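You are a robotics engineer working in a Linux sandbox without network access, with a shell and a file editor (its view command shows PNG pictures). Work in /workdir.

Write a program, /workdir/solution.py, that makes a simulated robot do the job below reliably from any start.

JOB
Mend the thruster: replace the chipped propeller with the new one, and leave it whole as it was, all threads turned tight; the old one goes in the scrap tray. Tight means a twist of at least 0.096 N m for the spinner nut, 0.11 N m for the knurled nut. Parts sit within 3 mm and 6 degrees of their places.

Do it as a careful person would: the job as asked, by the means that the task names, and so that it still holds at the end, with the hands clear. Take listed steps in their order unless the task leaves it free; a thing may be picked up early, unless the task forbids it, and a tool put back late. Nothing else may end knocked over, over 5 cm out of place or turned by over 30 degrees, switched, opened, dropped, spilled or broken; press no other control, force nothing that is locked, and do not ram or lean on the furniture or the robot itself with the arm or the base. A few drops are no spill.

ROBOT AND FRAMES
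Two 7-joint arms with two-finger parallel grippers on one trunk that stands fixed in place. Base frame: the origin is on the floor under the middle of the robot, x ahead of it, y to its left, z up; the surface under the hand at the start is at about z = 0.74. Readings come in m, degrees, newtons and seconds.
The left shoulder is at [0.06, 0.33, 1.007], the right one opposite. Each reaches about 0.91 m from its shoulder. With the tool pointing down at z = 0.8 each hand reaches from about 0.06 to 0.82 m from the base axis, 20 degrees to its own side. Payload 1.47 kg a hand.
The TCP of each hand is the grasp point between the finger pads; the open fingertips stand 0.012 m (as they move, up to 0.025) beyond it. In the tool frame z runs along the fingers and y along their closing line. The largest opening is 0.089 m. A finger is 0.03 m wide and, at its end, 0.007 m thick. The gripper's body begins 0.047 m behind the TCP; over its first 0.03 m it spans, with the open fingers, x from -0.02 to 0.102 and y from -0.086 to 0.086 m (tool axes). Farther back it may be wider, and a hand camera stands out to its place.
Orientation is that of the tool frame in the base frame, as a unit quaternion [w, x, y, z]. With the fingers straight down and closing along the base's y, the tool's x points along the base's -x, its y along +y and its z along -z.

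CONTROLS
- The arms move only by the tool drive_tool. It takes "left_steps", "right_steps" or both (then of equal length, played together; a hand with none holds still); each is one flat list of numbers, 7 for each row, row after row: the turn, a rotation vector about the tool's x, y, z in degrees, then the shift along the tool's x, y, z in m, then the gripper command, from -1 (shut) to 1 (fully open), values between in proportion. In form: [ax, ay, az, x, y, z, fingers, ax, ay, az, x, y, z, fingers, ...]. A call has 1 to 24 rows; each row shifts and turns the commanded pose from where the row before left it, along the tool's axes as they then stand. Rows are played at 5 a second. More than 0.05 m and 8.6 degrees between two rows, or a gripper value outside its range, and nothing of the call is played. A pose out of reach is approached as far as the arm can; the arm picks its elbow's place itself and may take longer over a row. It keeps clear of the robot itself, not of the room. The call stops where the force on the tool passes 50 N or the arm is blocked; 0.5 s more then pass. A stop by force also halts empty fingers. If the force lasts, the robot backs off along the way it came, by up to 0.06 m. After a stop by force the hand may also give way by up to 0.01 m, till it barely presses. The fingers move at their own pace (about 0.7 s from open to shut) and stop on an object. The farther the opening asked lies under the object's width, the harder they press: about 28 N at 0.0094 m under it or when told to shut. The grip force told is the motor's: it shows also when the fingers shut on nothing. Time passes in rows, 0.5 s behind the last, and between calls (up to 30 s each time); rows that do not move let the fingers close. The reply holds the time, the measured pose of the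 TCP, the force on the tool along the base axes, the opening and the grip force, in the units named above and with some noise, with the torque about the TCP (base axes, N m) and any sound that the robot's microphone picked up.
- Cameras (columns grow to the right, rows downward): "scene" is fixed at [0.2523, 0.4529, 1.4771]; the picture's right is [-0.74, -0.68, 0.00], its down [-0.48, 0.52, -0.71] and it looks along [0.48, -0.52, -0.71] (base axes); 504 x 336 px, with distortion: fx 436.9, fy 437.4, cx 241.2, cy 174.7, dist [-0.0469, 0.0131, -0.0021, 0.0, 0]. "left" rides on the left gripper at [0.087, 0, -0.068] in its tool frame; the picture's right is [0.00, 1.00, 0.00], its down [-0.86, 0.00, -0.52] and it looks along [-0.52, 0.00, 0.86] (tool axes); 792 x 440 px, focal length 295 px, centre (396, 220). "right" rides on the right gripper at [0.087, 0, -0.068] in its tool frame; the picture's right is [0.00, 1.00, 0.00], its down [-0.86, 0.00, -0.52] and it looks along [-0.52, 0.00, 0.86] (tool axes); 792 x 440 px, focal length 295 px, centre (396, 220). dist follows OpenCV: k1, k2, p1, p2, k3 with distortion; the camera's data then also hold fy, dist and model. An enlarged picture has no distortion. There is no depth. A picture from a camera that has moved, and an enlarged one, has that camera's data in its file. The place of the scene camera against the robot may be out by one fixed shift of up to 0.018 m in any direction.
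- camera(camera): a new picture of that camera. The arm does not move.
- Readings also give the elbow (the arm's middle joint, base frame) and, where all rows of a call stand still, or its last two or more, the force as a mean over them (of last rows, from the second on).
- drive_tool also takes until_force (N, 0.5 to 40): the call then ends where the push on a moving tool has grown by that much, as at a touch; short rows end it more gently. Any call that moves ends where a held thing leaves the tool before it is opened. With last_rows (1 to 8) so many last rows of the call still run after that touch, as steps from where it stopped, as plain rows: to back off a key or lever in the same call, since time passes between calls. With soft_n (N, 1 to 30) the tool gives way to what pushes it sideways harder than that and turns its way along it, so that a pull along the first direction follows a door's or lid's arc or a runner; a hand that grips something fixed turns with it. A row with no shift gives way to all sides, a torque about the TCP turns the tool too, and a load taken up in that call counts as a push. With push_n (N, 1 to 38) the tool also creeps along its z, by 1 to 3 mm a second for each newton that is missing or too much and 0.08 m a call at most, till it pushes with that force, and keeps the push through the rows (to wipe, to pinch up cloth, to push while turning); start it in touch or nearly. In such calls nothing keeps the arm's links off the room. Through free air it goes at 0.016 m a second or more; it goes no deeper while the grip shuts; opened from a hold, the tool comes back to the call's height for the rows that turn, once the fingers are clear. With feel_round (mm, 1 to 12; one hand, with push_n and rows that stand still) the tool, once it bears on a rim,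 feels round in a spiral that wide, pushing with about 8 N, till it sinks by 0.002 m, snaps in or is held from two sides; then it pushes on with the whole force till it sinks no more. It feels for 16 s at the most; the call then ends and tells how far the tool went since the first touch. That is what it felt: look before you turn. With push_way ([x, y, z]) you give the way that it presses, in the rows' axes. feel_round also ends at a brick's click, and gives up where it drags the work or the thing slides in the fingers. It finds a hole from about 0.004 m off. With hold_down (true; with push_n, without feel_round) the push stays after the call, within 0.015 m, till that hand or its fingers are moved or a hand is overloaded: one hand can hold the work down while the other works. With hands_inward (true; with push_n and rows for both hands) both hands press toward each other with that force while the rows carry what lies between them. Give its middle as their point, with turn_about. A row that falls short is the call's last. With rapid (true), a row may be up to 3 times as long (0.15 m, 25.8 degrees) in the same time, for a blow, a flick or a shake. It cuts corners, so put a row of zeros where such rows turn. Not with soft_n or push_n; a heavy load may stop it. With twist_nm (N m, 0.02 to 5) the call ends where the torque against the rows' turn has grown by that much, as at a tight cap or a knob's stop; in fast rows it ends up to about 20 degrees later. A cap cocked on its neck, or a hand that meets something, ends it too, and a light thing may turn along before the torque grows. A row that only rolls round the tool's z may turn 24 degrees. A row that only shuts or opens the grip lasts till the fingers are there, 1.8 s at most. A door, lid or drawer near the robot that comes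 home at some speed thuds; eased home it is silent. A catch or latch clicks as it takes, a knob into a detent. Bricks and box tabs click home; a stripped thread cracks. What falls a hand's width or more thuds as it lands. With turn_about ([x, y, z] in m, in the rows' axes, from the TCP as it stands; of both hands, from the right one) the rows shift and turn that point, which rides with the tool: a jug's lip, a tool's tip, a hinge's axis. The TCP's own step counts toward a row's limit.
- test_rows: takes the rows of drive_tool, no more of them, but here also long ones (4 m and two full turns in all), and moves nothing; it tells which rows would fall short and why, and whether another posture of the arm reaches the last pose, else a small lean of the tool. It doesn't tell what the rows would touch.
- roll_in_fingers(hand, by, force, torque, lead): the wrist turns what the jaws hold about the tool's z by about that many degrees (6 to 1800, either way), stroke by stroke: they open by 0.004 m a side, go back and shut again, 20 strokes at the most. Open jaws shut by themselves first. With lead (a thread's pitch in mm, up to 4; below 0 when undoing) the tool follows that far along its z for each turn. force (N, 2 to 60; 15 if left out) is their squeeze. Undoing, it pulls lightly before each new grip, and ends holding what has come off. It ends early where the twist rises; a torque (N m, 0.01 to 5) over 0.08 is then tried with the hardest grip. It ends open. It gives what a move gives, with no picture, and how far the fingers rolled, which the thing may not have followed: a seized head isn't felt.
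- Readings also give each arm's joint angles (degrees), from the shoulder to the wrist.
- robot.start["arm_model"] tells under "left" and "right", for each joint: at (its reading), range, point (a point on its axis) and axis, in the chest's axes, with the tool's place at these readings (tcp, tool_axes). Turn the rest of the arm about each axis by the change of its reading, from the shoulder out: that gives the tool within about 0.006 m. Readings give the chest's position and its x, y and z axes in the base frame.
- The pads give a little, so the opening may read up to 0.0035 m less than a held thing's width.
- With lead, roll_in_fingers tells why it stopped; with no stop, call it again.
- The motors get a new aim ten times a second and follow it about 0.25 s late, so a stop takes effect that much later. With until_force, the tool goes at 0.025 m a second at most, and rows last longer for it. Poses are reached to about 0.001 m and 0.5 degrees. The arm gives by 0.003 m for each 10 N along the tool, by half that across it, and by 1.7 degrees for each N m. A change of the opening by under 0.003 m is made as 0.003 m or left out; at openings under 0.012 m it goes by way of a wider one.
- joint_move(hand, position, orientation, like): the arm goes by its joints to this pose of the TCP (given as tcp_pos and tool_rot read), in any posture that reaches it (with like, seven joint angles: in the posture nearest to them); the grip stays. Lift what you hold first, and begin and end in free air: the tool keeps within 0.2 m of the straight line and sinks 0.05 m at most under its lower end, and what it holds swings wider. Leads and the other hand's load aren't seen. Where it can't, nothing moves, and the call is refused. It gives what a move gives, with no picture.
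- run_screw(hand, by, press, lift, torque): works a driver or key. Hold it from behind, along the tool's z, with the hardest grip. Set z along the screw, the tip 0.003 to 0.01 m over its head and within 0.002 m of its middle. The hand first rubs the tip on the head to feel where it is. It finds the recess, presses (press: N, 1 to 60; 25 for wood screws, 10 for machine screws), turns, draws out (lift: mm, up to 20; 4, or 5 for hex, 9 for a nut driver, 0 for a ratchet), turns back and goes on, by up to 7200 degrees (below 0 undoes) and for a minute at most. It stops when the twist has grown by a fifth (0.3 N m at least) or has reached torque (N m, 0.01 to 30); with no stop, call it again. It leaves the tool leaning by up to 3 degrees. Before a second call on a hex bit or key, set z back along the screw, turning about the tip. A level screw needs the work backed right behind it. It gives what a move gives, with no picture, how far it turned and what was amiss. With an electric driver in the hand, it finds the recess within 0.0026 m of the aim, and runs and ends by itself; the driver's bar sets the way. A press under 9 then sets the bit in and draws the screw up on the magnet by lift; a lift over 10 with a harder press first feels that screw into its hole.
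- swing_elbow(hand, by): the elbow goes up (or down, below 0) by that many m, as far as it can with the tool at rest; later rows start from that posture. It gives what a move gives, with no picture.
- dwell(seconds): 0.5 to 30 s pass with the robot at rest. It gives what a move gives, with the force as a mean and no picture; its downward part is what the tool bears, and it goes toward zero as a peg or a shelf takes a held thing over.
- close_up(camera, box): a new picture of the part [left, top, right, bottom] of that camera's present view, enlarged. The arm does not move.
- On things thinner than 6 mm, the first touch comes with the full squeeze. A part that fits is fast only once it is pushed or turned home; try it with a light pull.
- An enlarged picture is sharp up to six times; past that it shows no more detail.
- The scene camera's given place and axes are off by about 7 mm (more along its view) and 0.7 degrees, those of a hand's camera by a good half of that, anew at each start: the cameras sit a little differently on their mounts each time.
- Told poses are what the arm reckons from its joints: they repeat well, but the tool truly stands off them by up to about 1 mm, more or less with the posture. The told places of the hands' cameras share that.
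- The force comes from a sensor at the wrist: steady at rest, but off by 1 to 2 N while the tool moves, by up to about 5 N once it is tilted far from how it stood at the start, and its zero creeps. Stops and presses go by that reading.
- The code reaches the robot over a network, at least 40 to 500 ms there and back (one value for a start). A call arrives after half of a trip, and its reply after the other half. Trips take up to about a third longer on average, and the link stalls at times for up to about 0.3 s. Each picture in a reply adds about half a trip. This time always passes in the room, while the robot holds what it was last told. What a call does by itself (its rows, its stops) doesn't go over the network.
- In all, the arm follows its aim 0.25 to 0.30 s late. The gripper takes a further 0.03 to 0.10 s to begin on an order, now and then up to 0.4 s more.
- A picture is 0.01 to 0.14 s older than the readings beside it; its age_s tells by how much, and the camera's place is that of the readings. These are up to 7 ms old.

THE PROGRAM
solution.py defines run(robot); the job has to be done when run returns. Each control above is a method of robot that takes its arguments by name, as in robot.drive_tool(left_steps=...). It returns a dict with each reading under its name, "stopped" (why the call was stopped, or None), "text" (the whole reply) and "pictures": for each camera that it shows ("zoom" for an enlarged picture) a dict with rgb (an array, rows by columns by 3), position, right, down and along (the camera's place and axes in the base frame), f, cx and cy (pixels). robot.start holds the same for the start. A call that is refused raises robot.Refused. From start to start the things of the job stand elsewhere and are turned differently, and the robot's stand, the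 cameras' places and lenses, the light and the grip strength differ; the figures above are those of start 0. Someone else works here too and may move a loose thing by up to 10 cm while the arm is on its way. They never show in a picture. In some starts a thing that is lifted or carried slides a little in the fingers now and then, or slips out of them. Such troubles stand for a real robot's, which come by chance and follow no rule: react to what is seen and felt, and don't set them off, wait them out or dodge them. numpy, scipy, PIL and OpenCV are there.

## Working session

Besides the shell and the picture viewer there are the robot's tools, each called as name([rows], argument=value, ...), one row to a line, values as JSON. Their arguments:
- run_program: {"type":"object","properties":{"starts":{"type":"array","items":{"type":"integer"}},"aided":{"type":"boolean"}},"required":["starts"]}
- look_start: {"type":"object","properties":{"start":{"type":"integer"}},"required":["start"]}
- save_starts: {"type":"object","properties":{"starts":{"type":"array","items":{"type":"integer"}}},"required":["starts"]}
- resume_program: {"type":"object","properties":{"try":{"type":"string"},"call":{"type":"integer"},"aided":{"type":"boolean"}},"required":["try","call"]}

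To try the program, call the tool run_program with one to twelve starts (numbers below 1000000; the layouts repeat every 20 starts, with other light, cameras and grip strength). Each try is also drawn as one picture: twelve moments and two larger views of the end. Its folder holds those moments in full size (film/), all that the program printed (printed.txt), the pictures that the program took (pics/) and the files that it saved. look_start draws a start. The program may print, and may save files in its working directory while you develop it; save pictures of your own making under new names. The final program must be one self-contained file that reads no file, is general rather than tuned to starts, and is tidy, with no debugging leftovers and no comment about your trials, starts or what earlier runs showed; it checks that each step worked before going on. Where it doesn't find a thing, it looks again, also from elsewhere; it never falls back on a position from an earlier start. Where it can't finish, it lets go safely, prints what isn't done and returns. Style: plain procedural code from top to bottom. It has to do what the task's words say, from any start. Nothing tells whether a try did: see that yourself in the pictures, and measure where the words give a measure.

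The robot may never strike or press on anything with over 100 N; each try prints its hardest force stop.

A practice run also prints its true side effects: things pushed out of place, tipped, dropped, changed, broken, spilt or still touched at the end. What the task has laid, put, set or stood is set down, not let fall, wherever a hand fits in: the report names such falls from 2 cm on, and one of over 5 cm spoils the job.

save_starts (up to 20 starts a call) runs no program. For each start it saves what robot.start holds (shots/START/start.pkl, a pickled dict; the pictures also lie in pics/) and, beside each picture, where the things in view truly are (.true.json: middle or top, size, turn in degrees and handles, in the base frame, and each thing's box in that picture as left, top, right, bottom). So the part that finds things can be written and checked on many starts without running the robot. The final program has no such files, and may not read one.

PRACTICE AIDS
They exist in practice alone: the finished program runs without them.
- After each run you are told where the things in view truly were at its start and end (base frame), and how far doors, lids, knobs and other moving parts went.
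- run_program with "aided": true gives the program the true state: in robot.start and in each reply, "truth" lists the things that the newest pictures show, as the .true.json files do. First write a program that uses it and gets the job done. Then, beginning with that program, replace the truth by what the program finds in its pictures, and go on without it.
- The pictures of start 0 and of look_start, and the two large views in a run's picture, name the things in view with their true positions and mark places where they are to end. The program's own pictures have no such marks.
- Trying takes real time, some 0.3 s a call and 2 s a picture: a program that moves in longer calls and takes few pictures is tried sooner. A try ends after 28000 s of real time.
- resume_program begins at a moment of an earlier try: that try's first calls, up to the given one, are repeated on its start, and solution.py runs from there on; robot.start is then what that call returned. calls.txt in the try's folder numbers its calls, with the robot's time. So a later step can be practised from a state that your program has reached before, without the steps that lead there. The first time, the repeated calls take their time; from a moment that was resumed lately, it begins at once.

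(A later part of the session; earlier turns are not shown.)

View /tmp/looks_69.png

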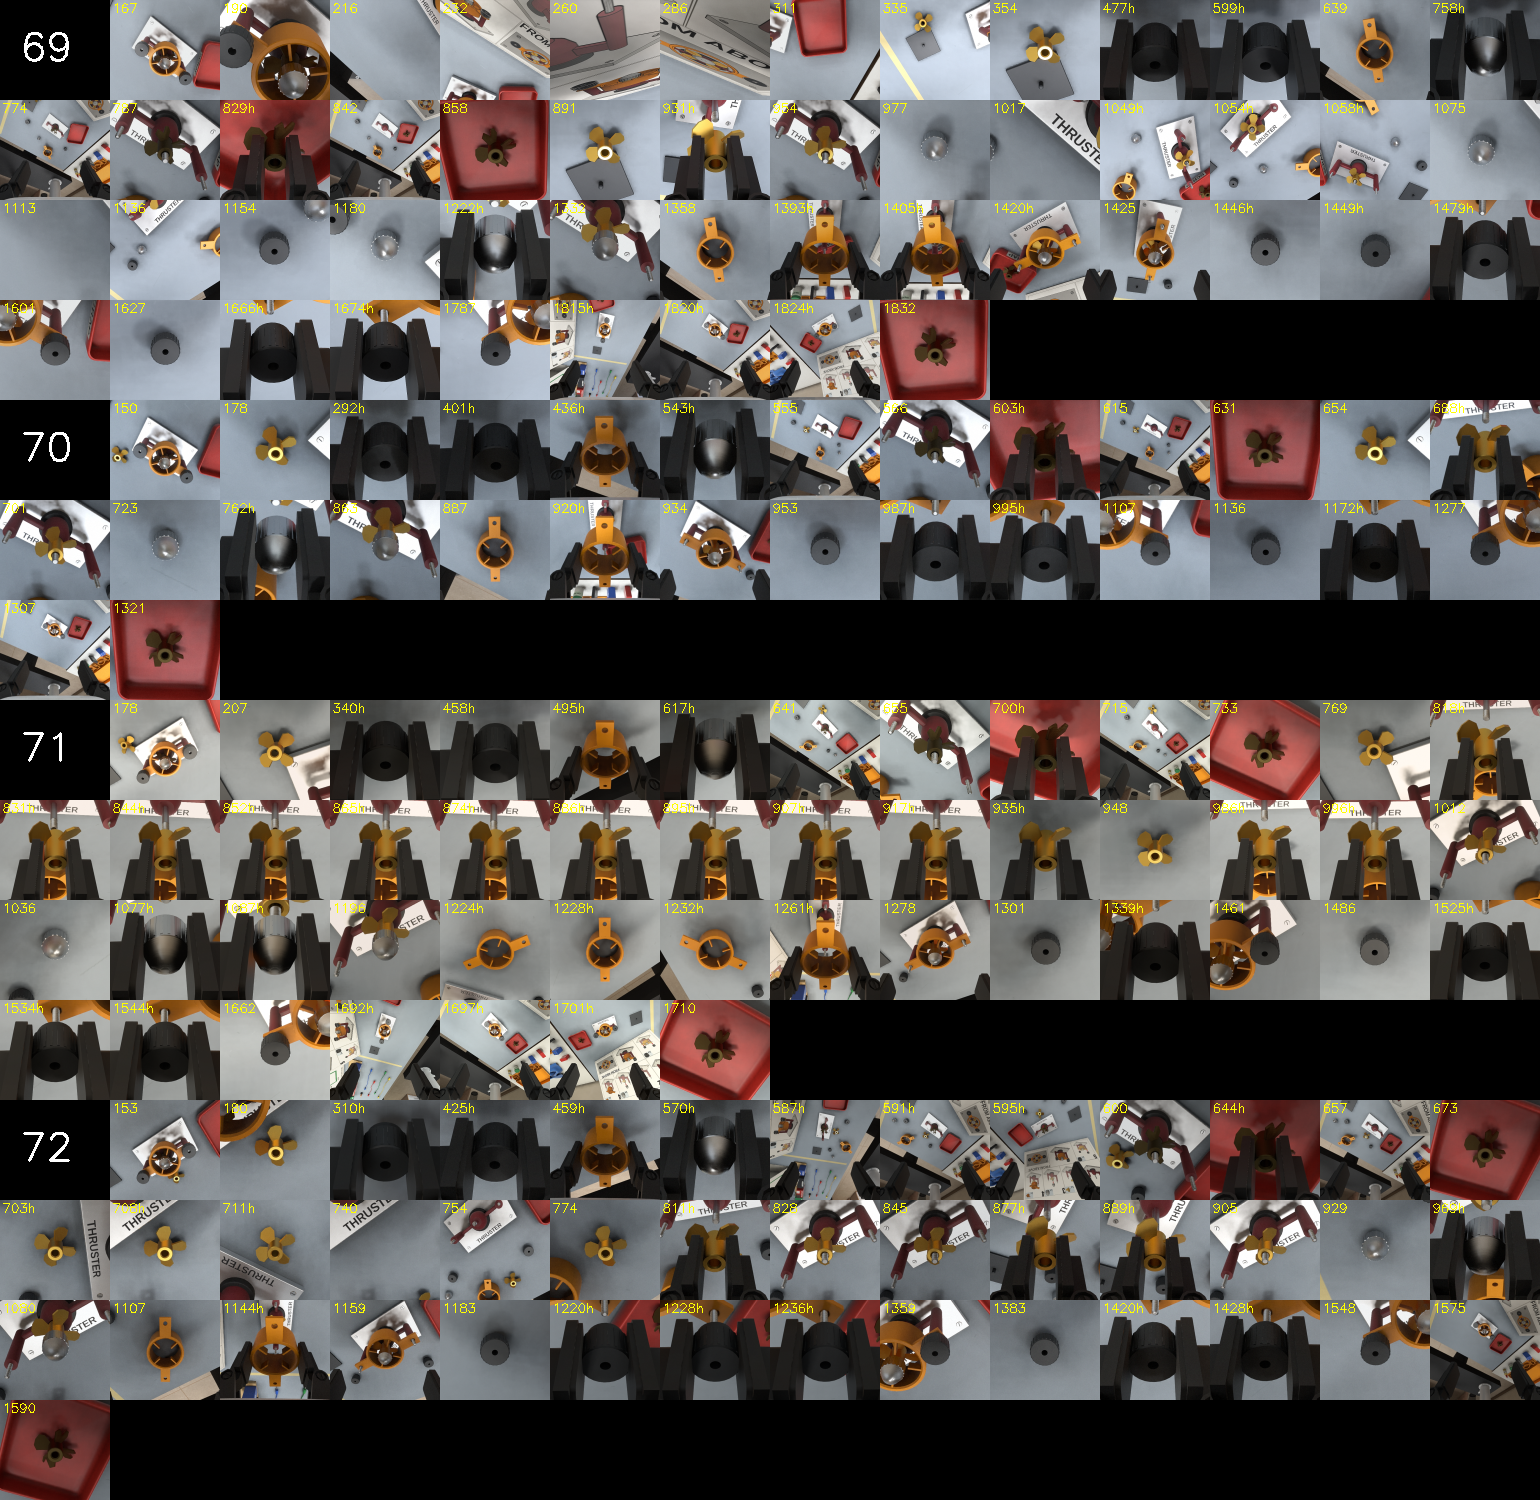

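View /tmp/looks_73.png

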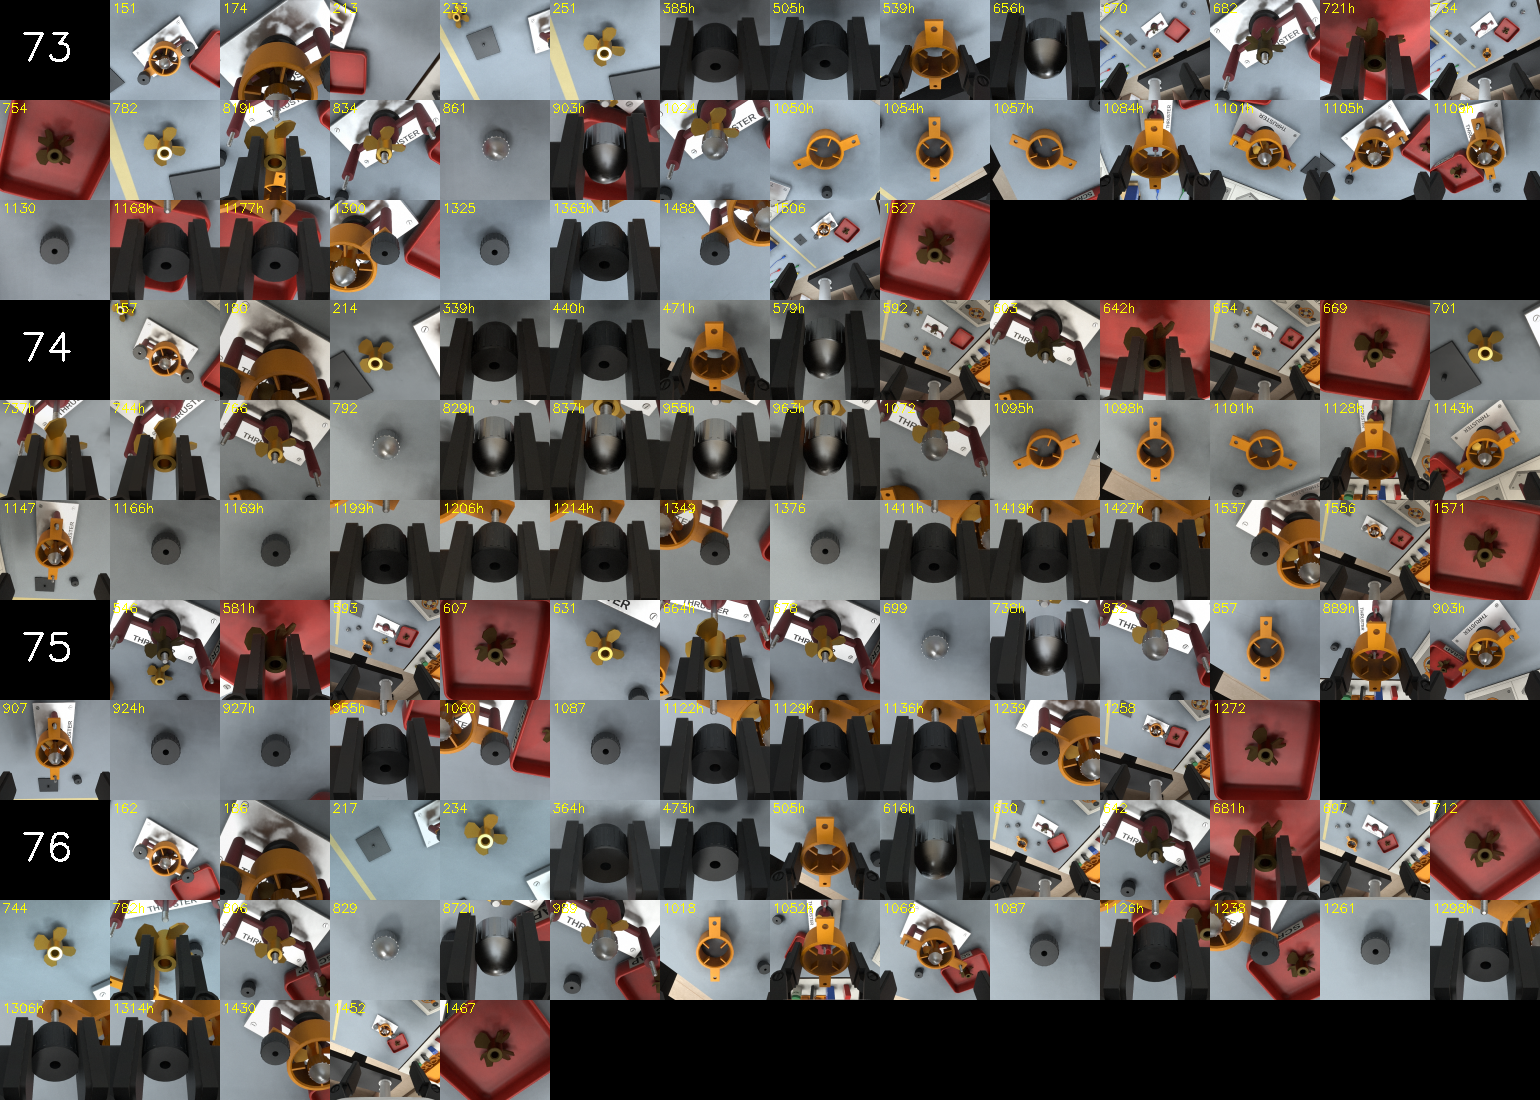

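View /tmp/looks_77.png

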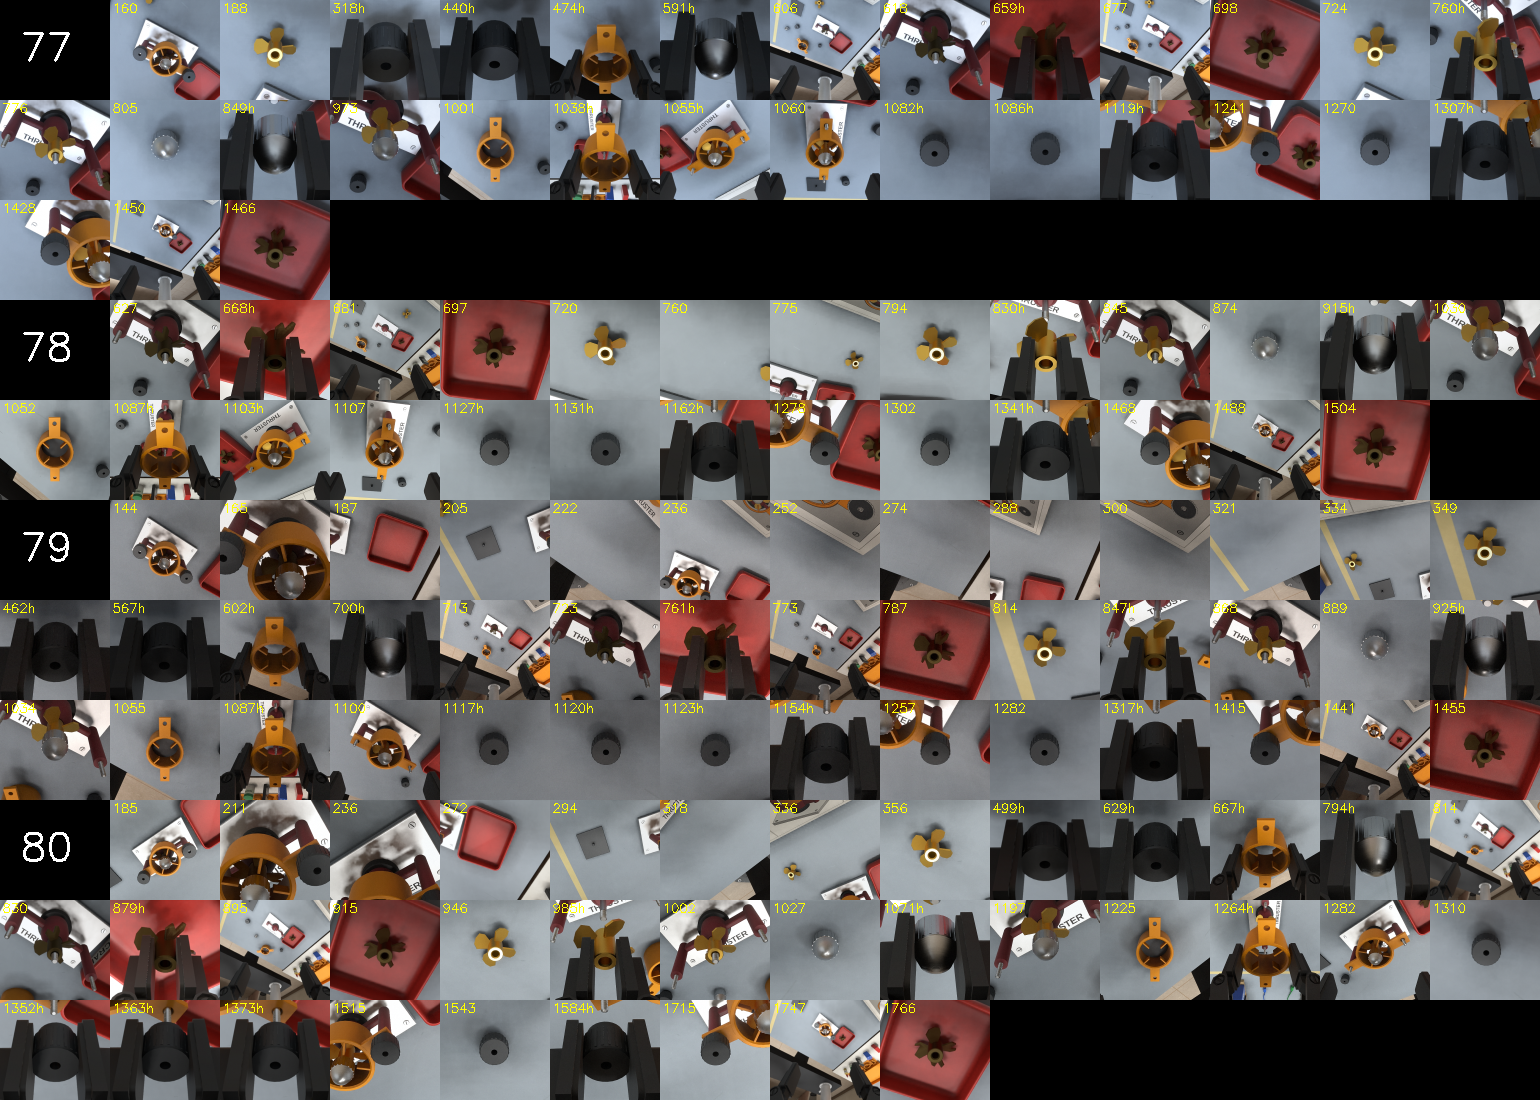

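```bash
cd /workdir && sed -i "s/    k=\[n for n,g in enumerate(G).*/    k=max(n for n,g in enumerate(G) if g[3]=='camera' and g[1]<220)/" dev/looks.py && python3 dev/looks.py 75 78 && cmp solution.py runs/022_start80/solution.py && echo same file; grep -n '#' solution.py | grep -v -- '-----' | cut -c1-130; grep -n -i -E 'print\(|open\(|import ' solution.py; awk 'length>120' solution.py | wc -l
```

```text
same file
15:# The robot.
18:REACH = (0.24, 0.71)            # from the shoulder, with the tool upright
19:WRIST_RANGE = 135               # how far the last joint is used, either way
20:LEAN_RANGE = (-30, 40)          # how far the hand can lean just over the table
28:# The thruster and the tray.
29:STUD_SPACING = 0.046            # from the shaft
33:BLADE_YAW = 43.5                # of the propeller, against the studs
37:LOW = 0.045                     # a part at this height passes over the tray and loose parts,
38:OVER = 0.12                     # at this one over the thruster;
39:CLEAR = 0.15                    # so does an empty hand with its TCP here,
40:HIGH = 0.3                      # and here it has room to swing.
41:TIGHT = 0.2                     # N m; well over what the job asks
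44:S = SimpleNamespace()           # what is known so far; run() fills it
650:    spread, least = (0.005, 0.03) if part.shape.period == 90 else (0.001, 0.15)     # thin blades lose their colour
879:    if without and without.stud is not None:        # a nut is not to be carried across the open nozzle
6:from functools import cache
7:from types import SimpleNamespace
9:import cv2
10:import numpy as np
11:from scipy import ndimage
12:from scipy.optimize import least_squares
13:from scipy.spatial.transform import Rotation
1529:        print(f"The thruster is mended. The spinner nut is turned to {spinner.twist:.2f} N m, "
1533:        print(f"Stopped: {reason}. Not done: {', '.join(undone)}.")
0
```

View /tmp/looks_75.png

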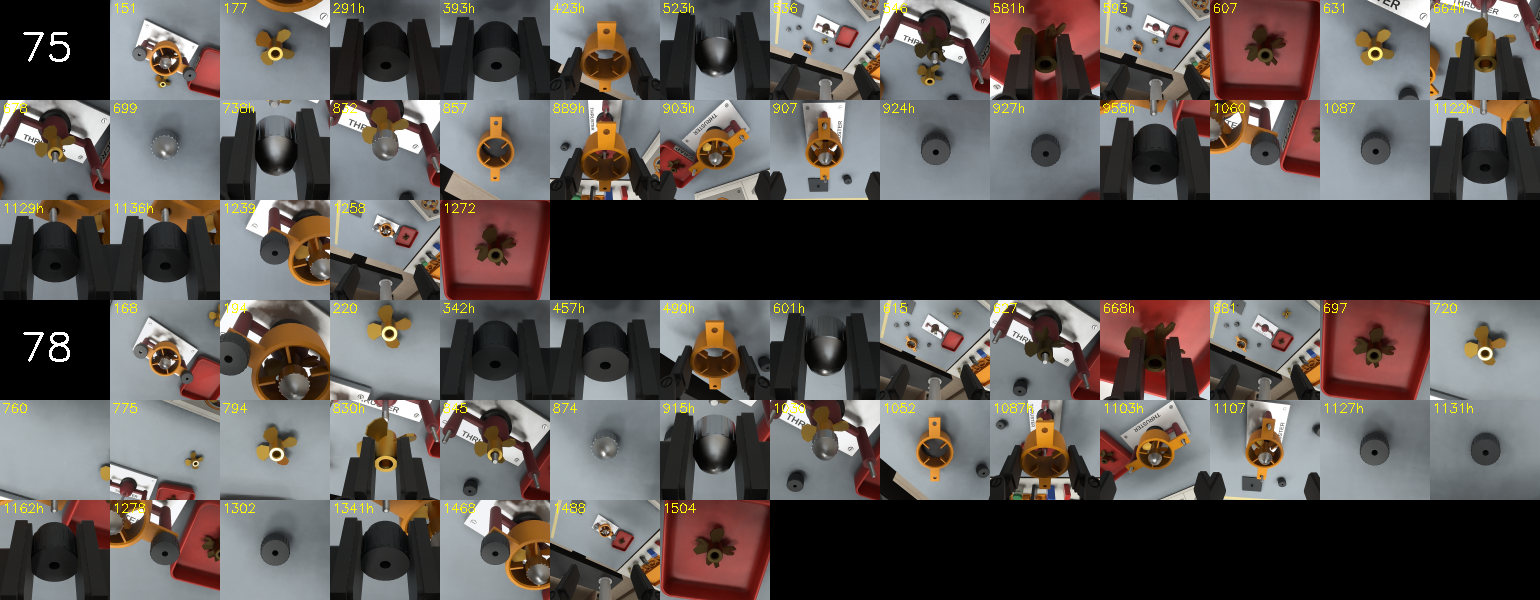

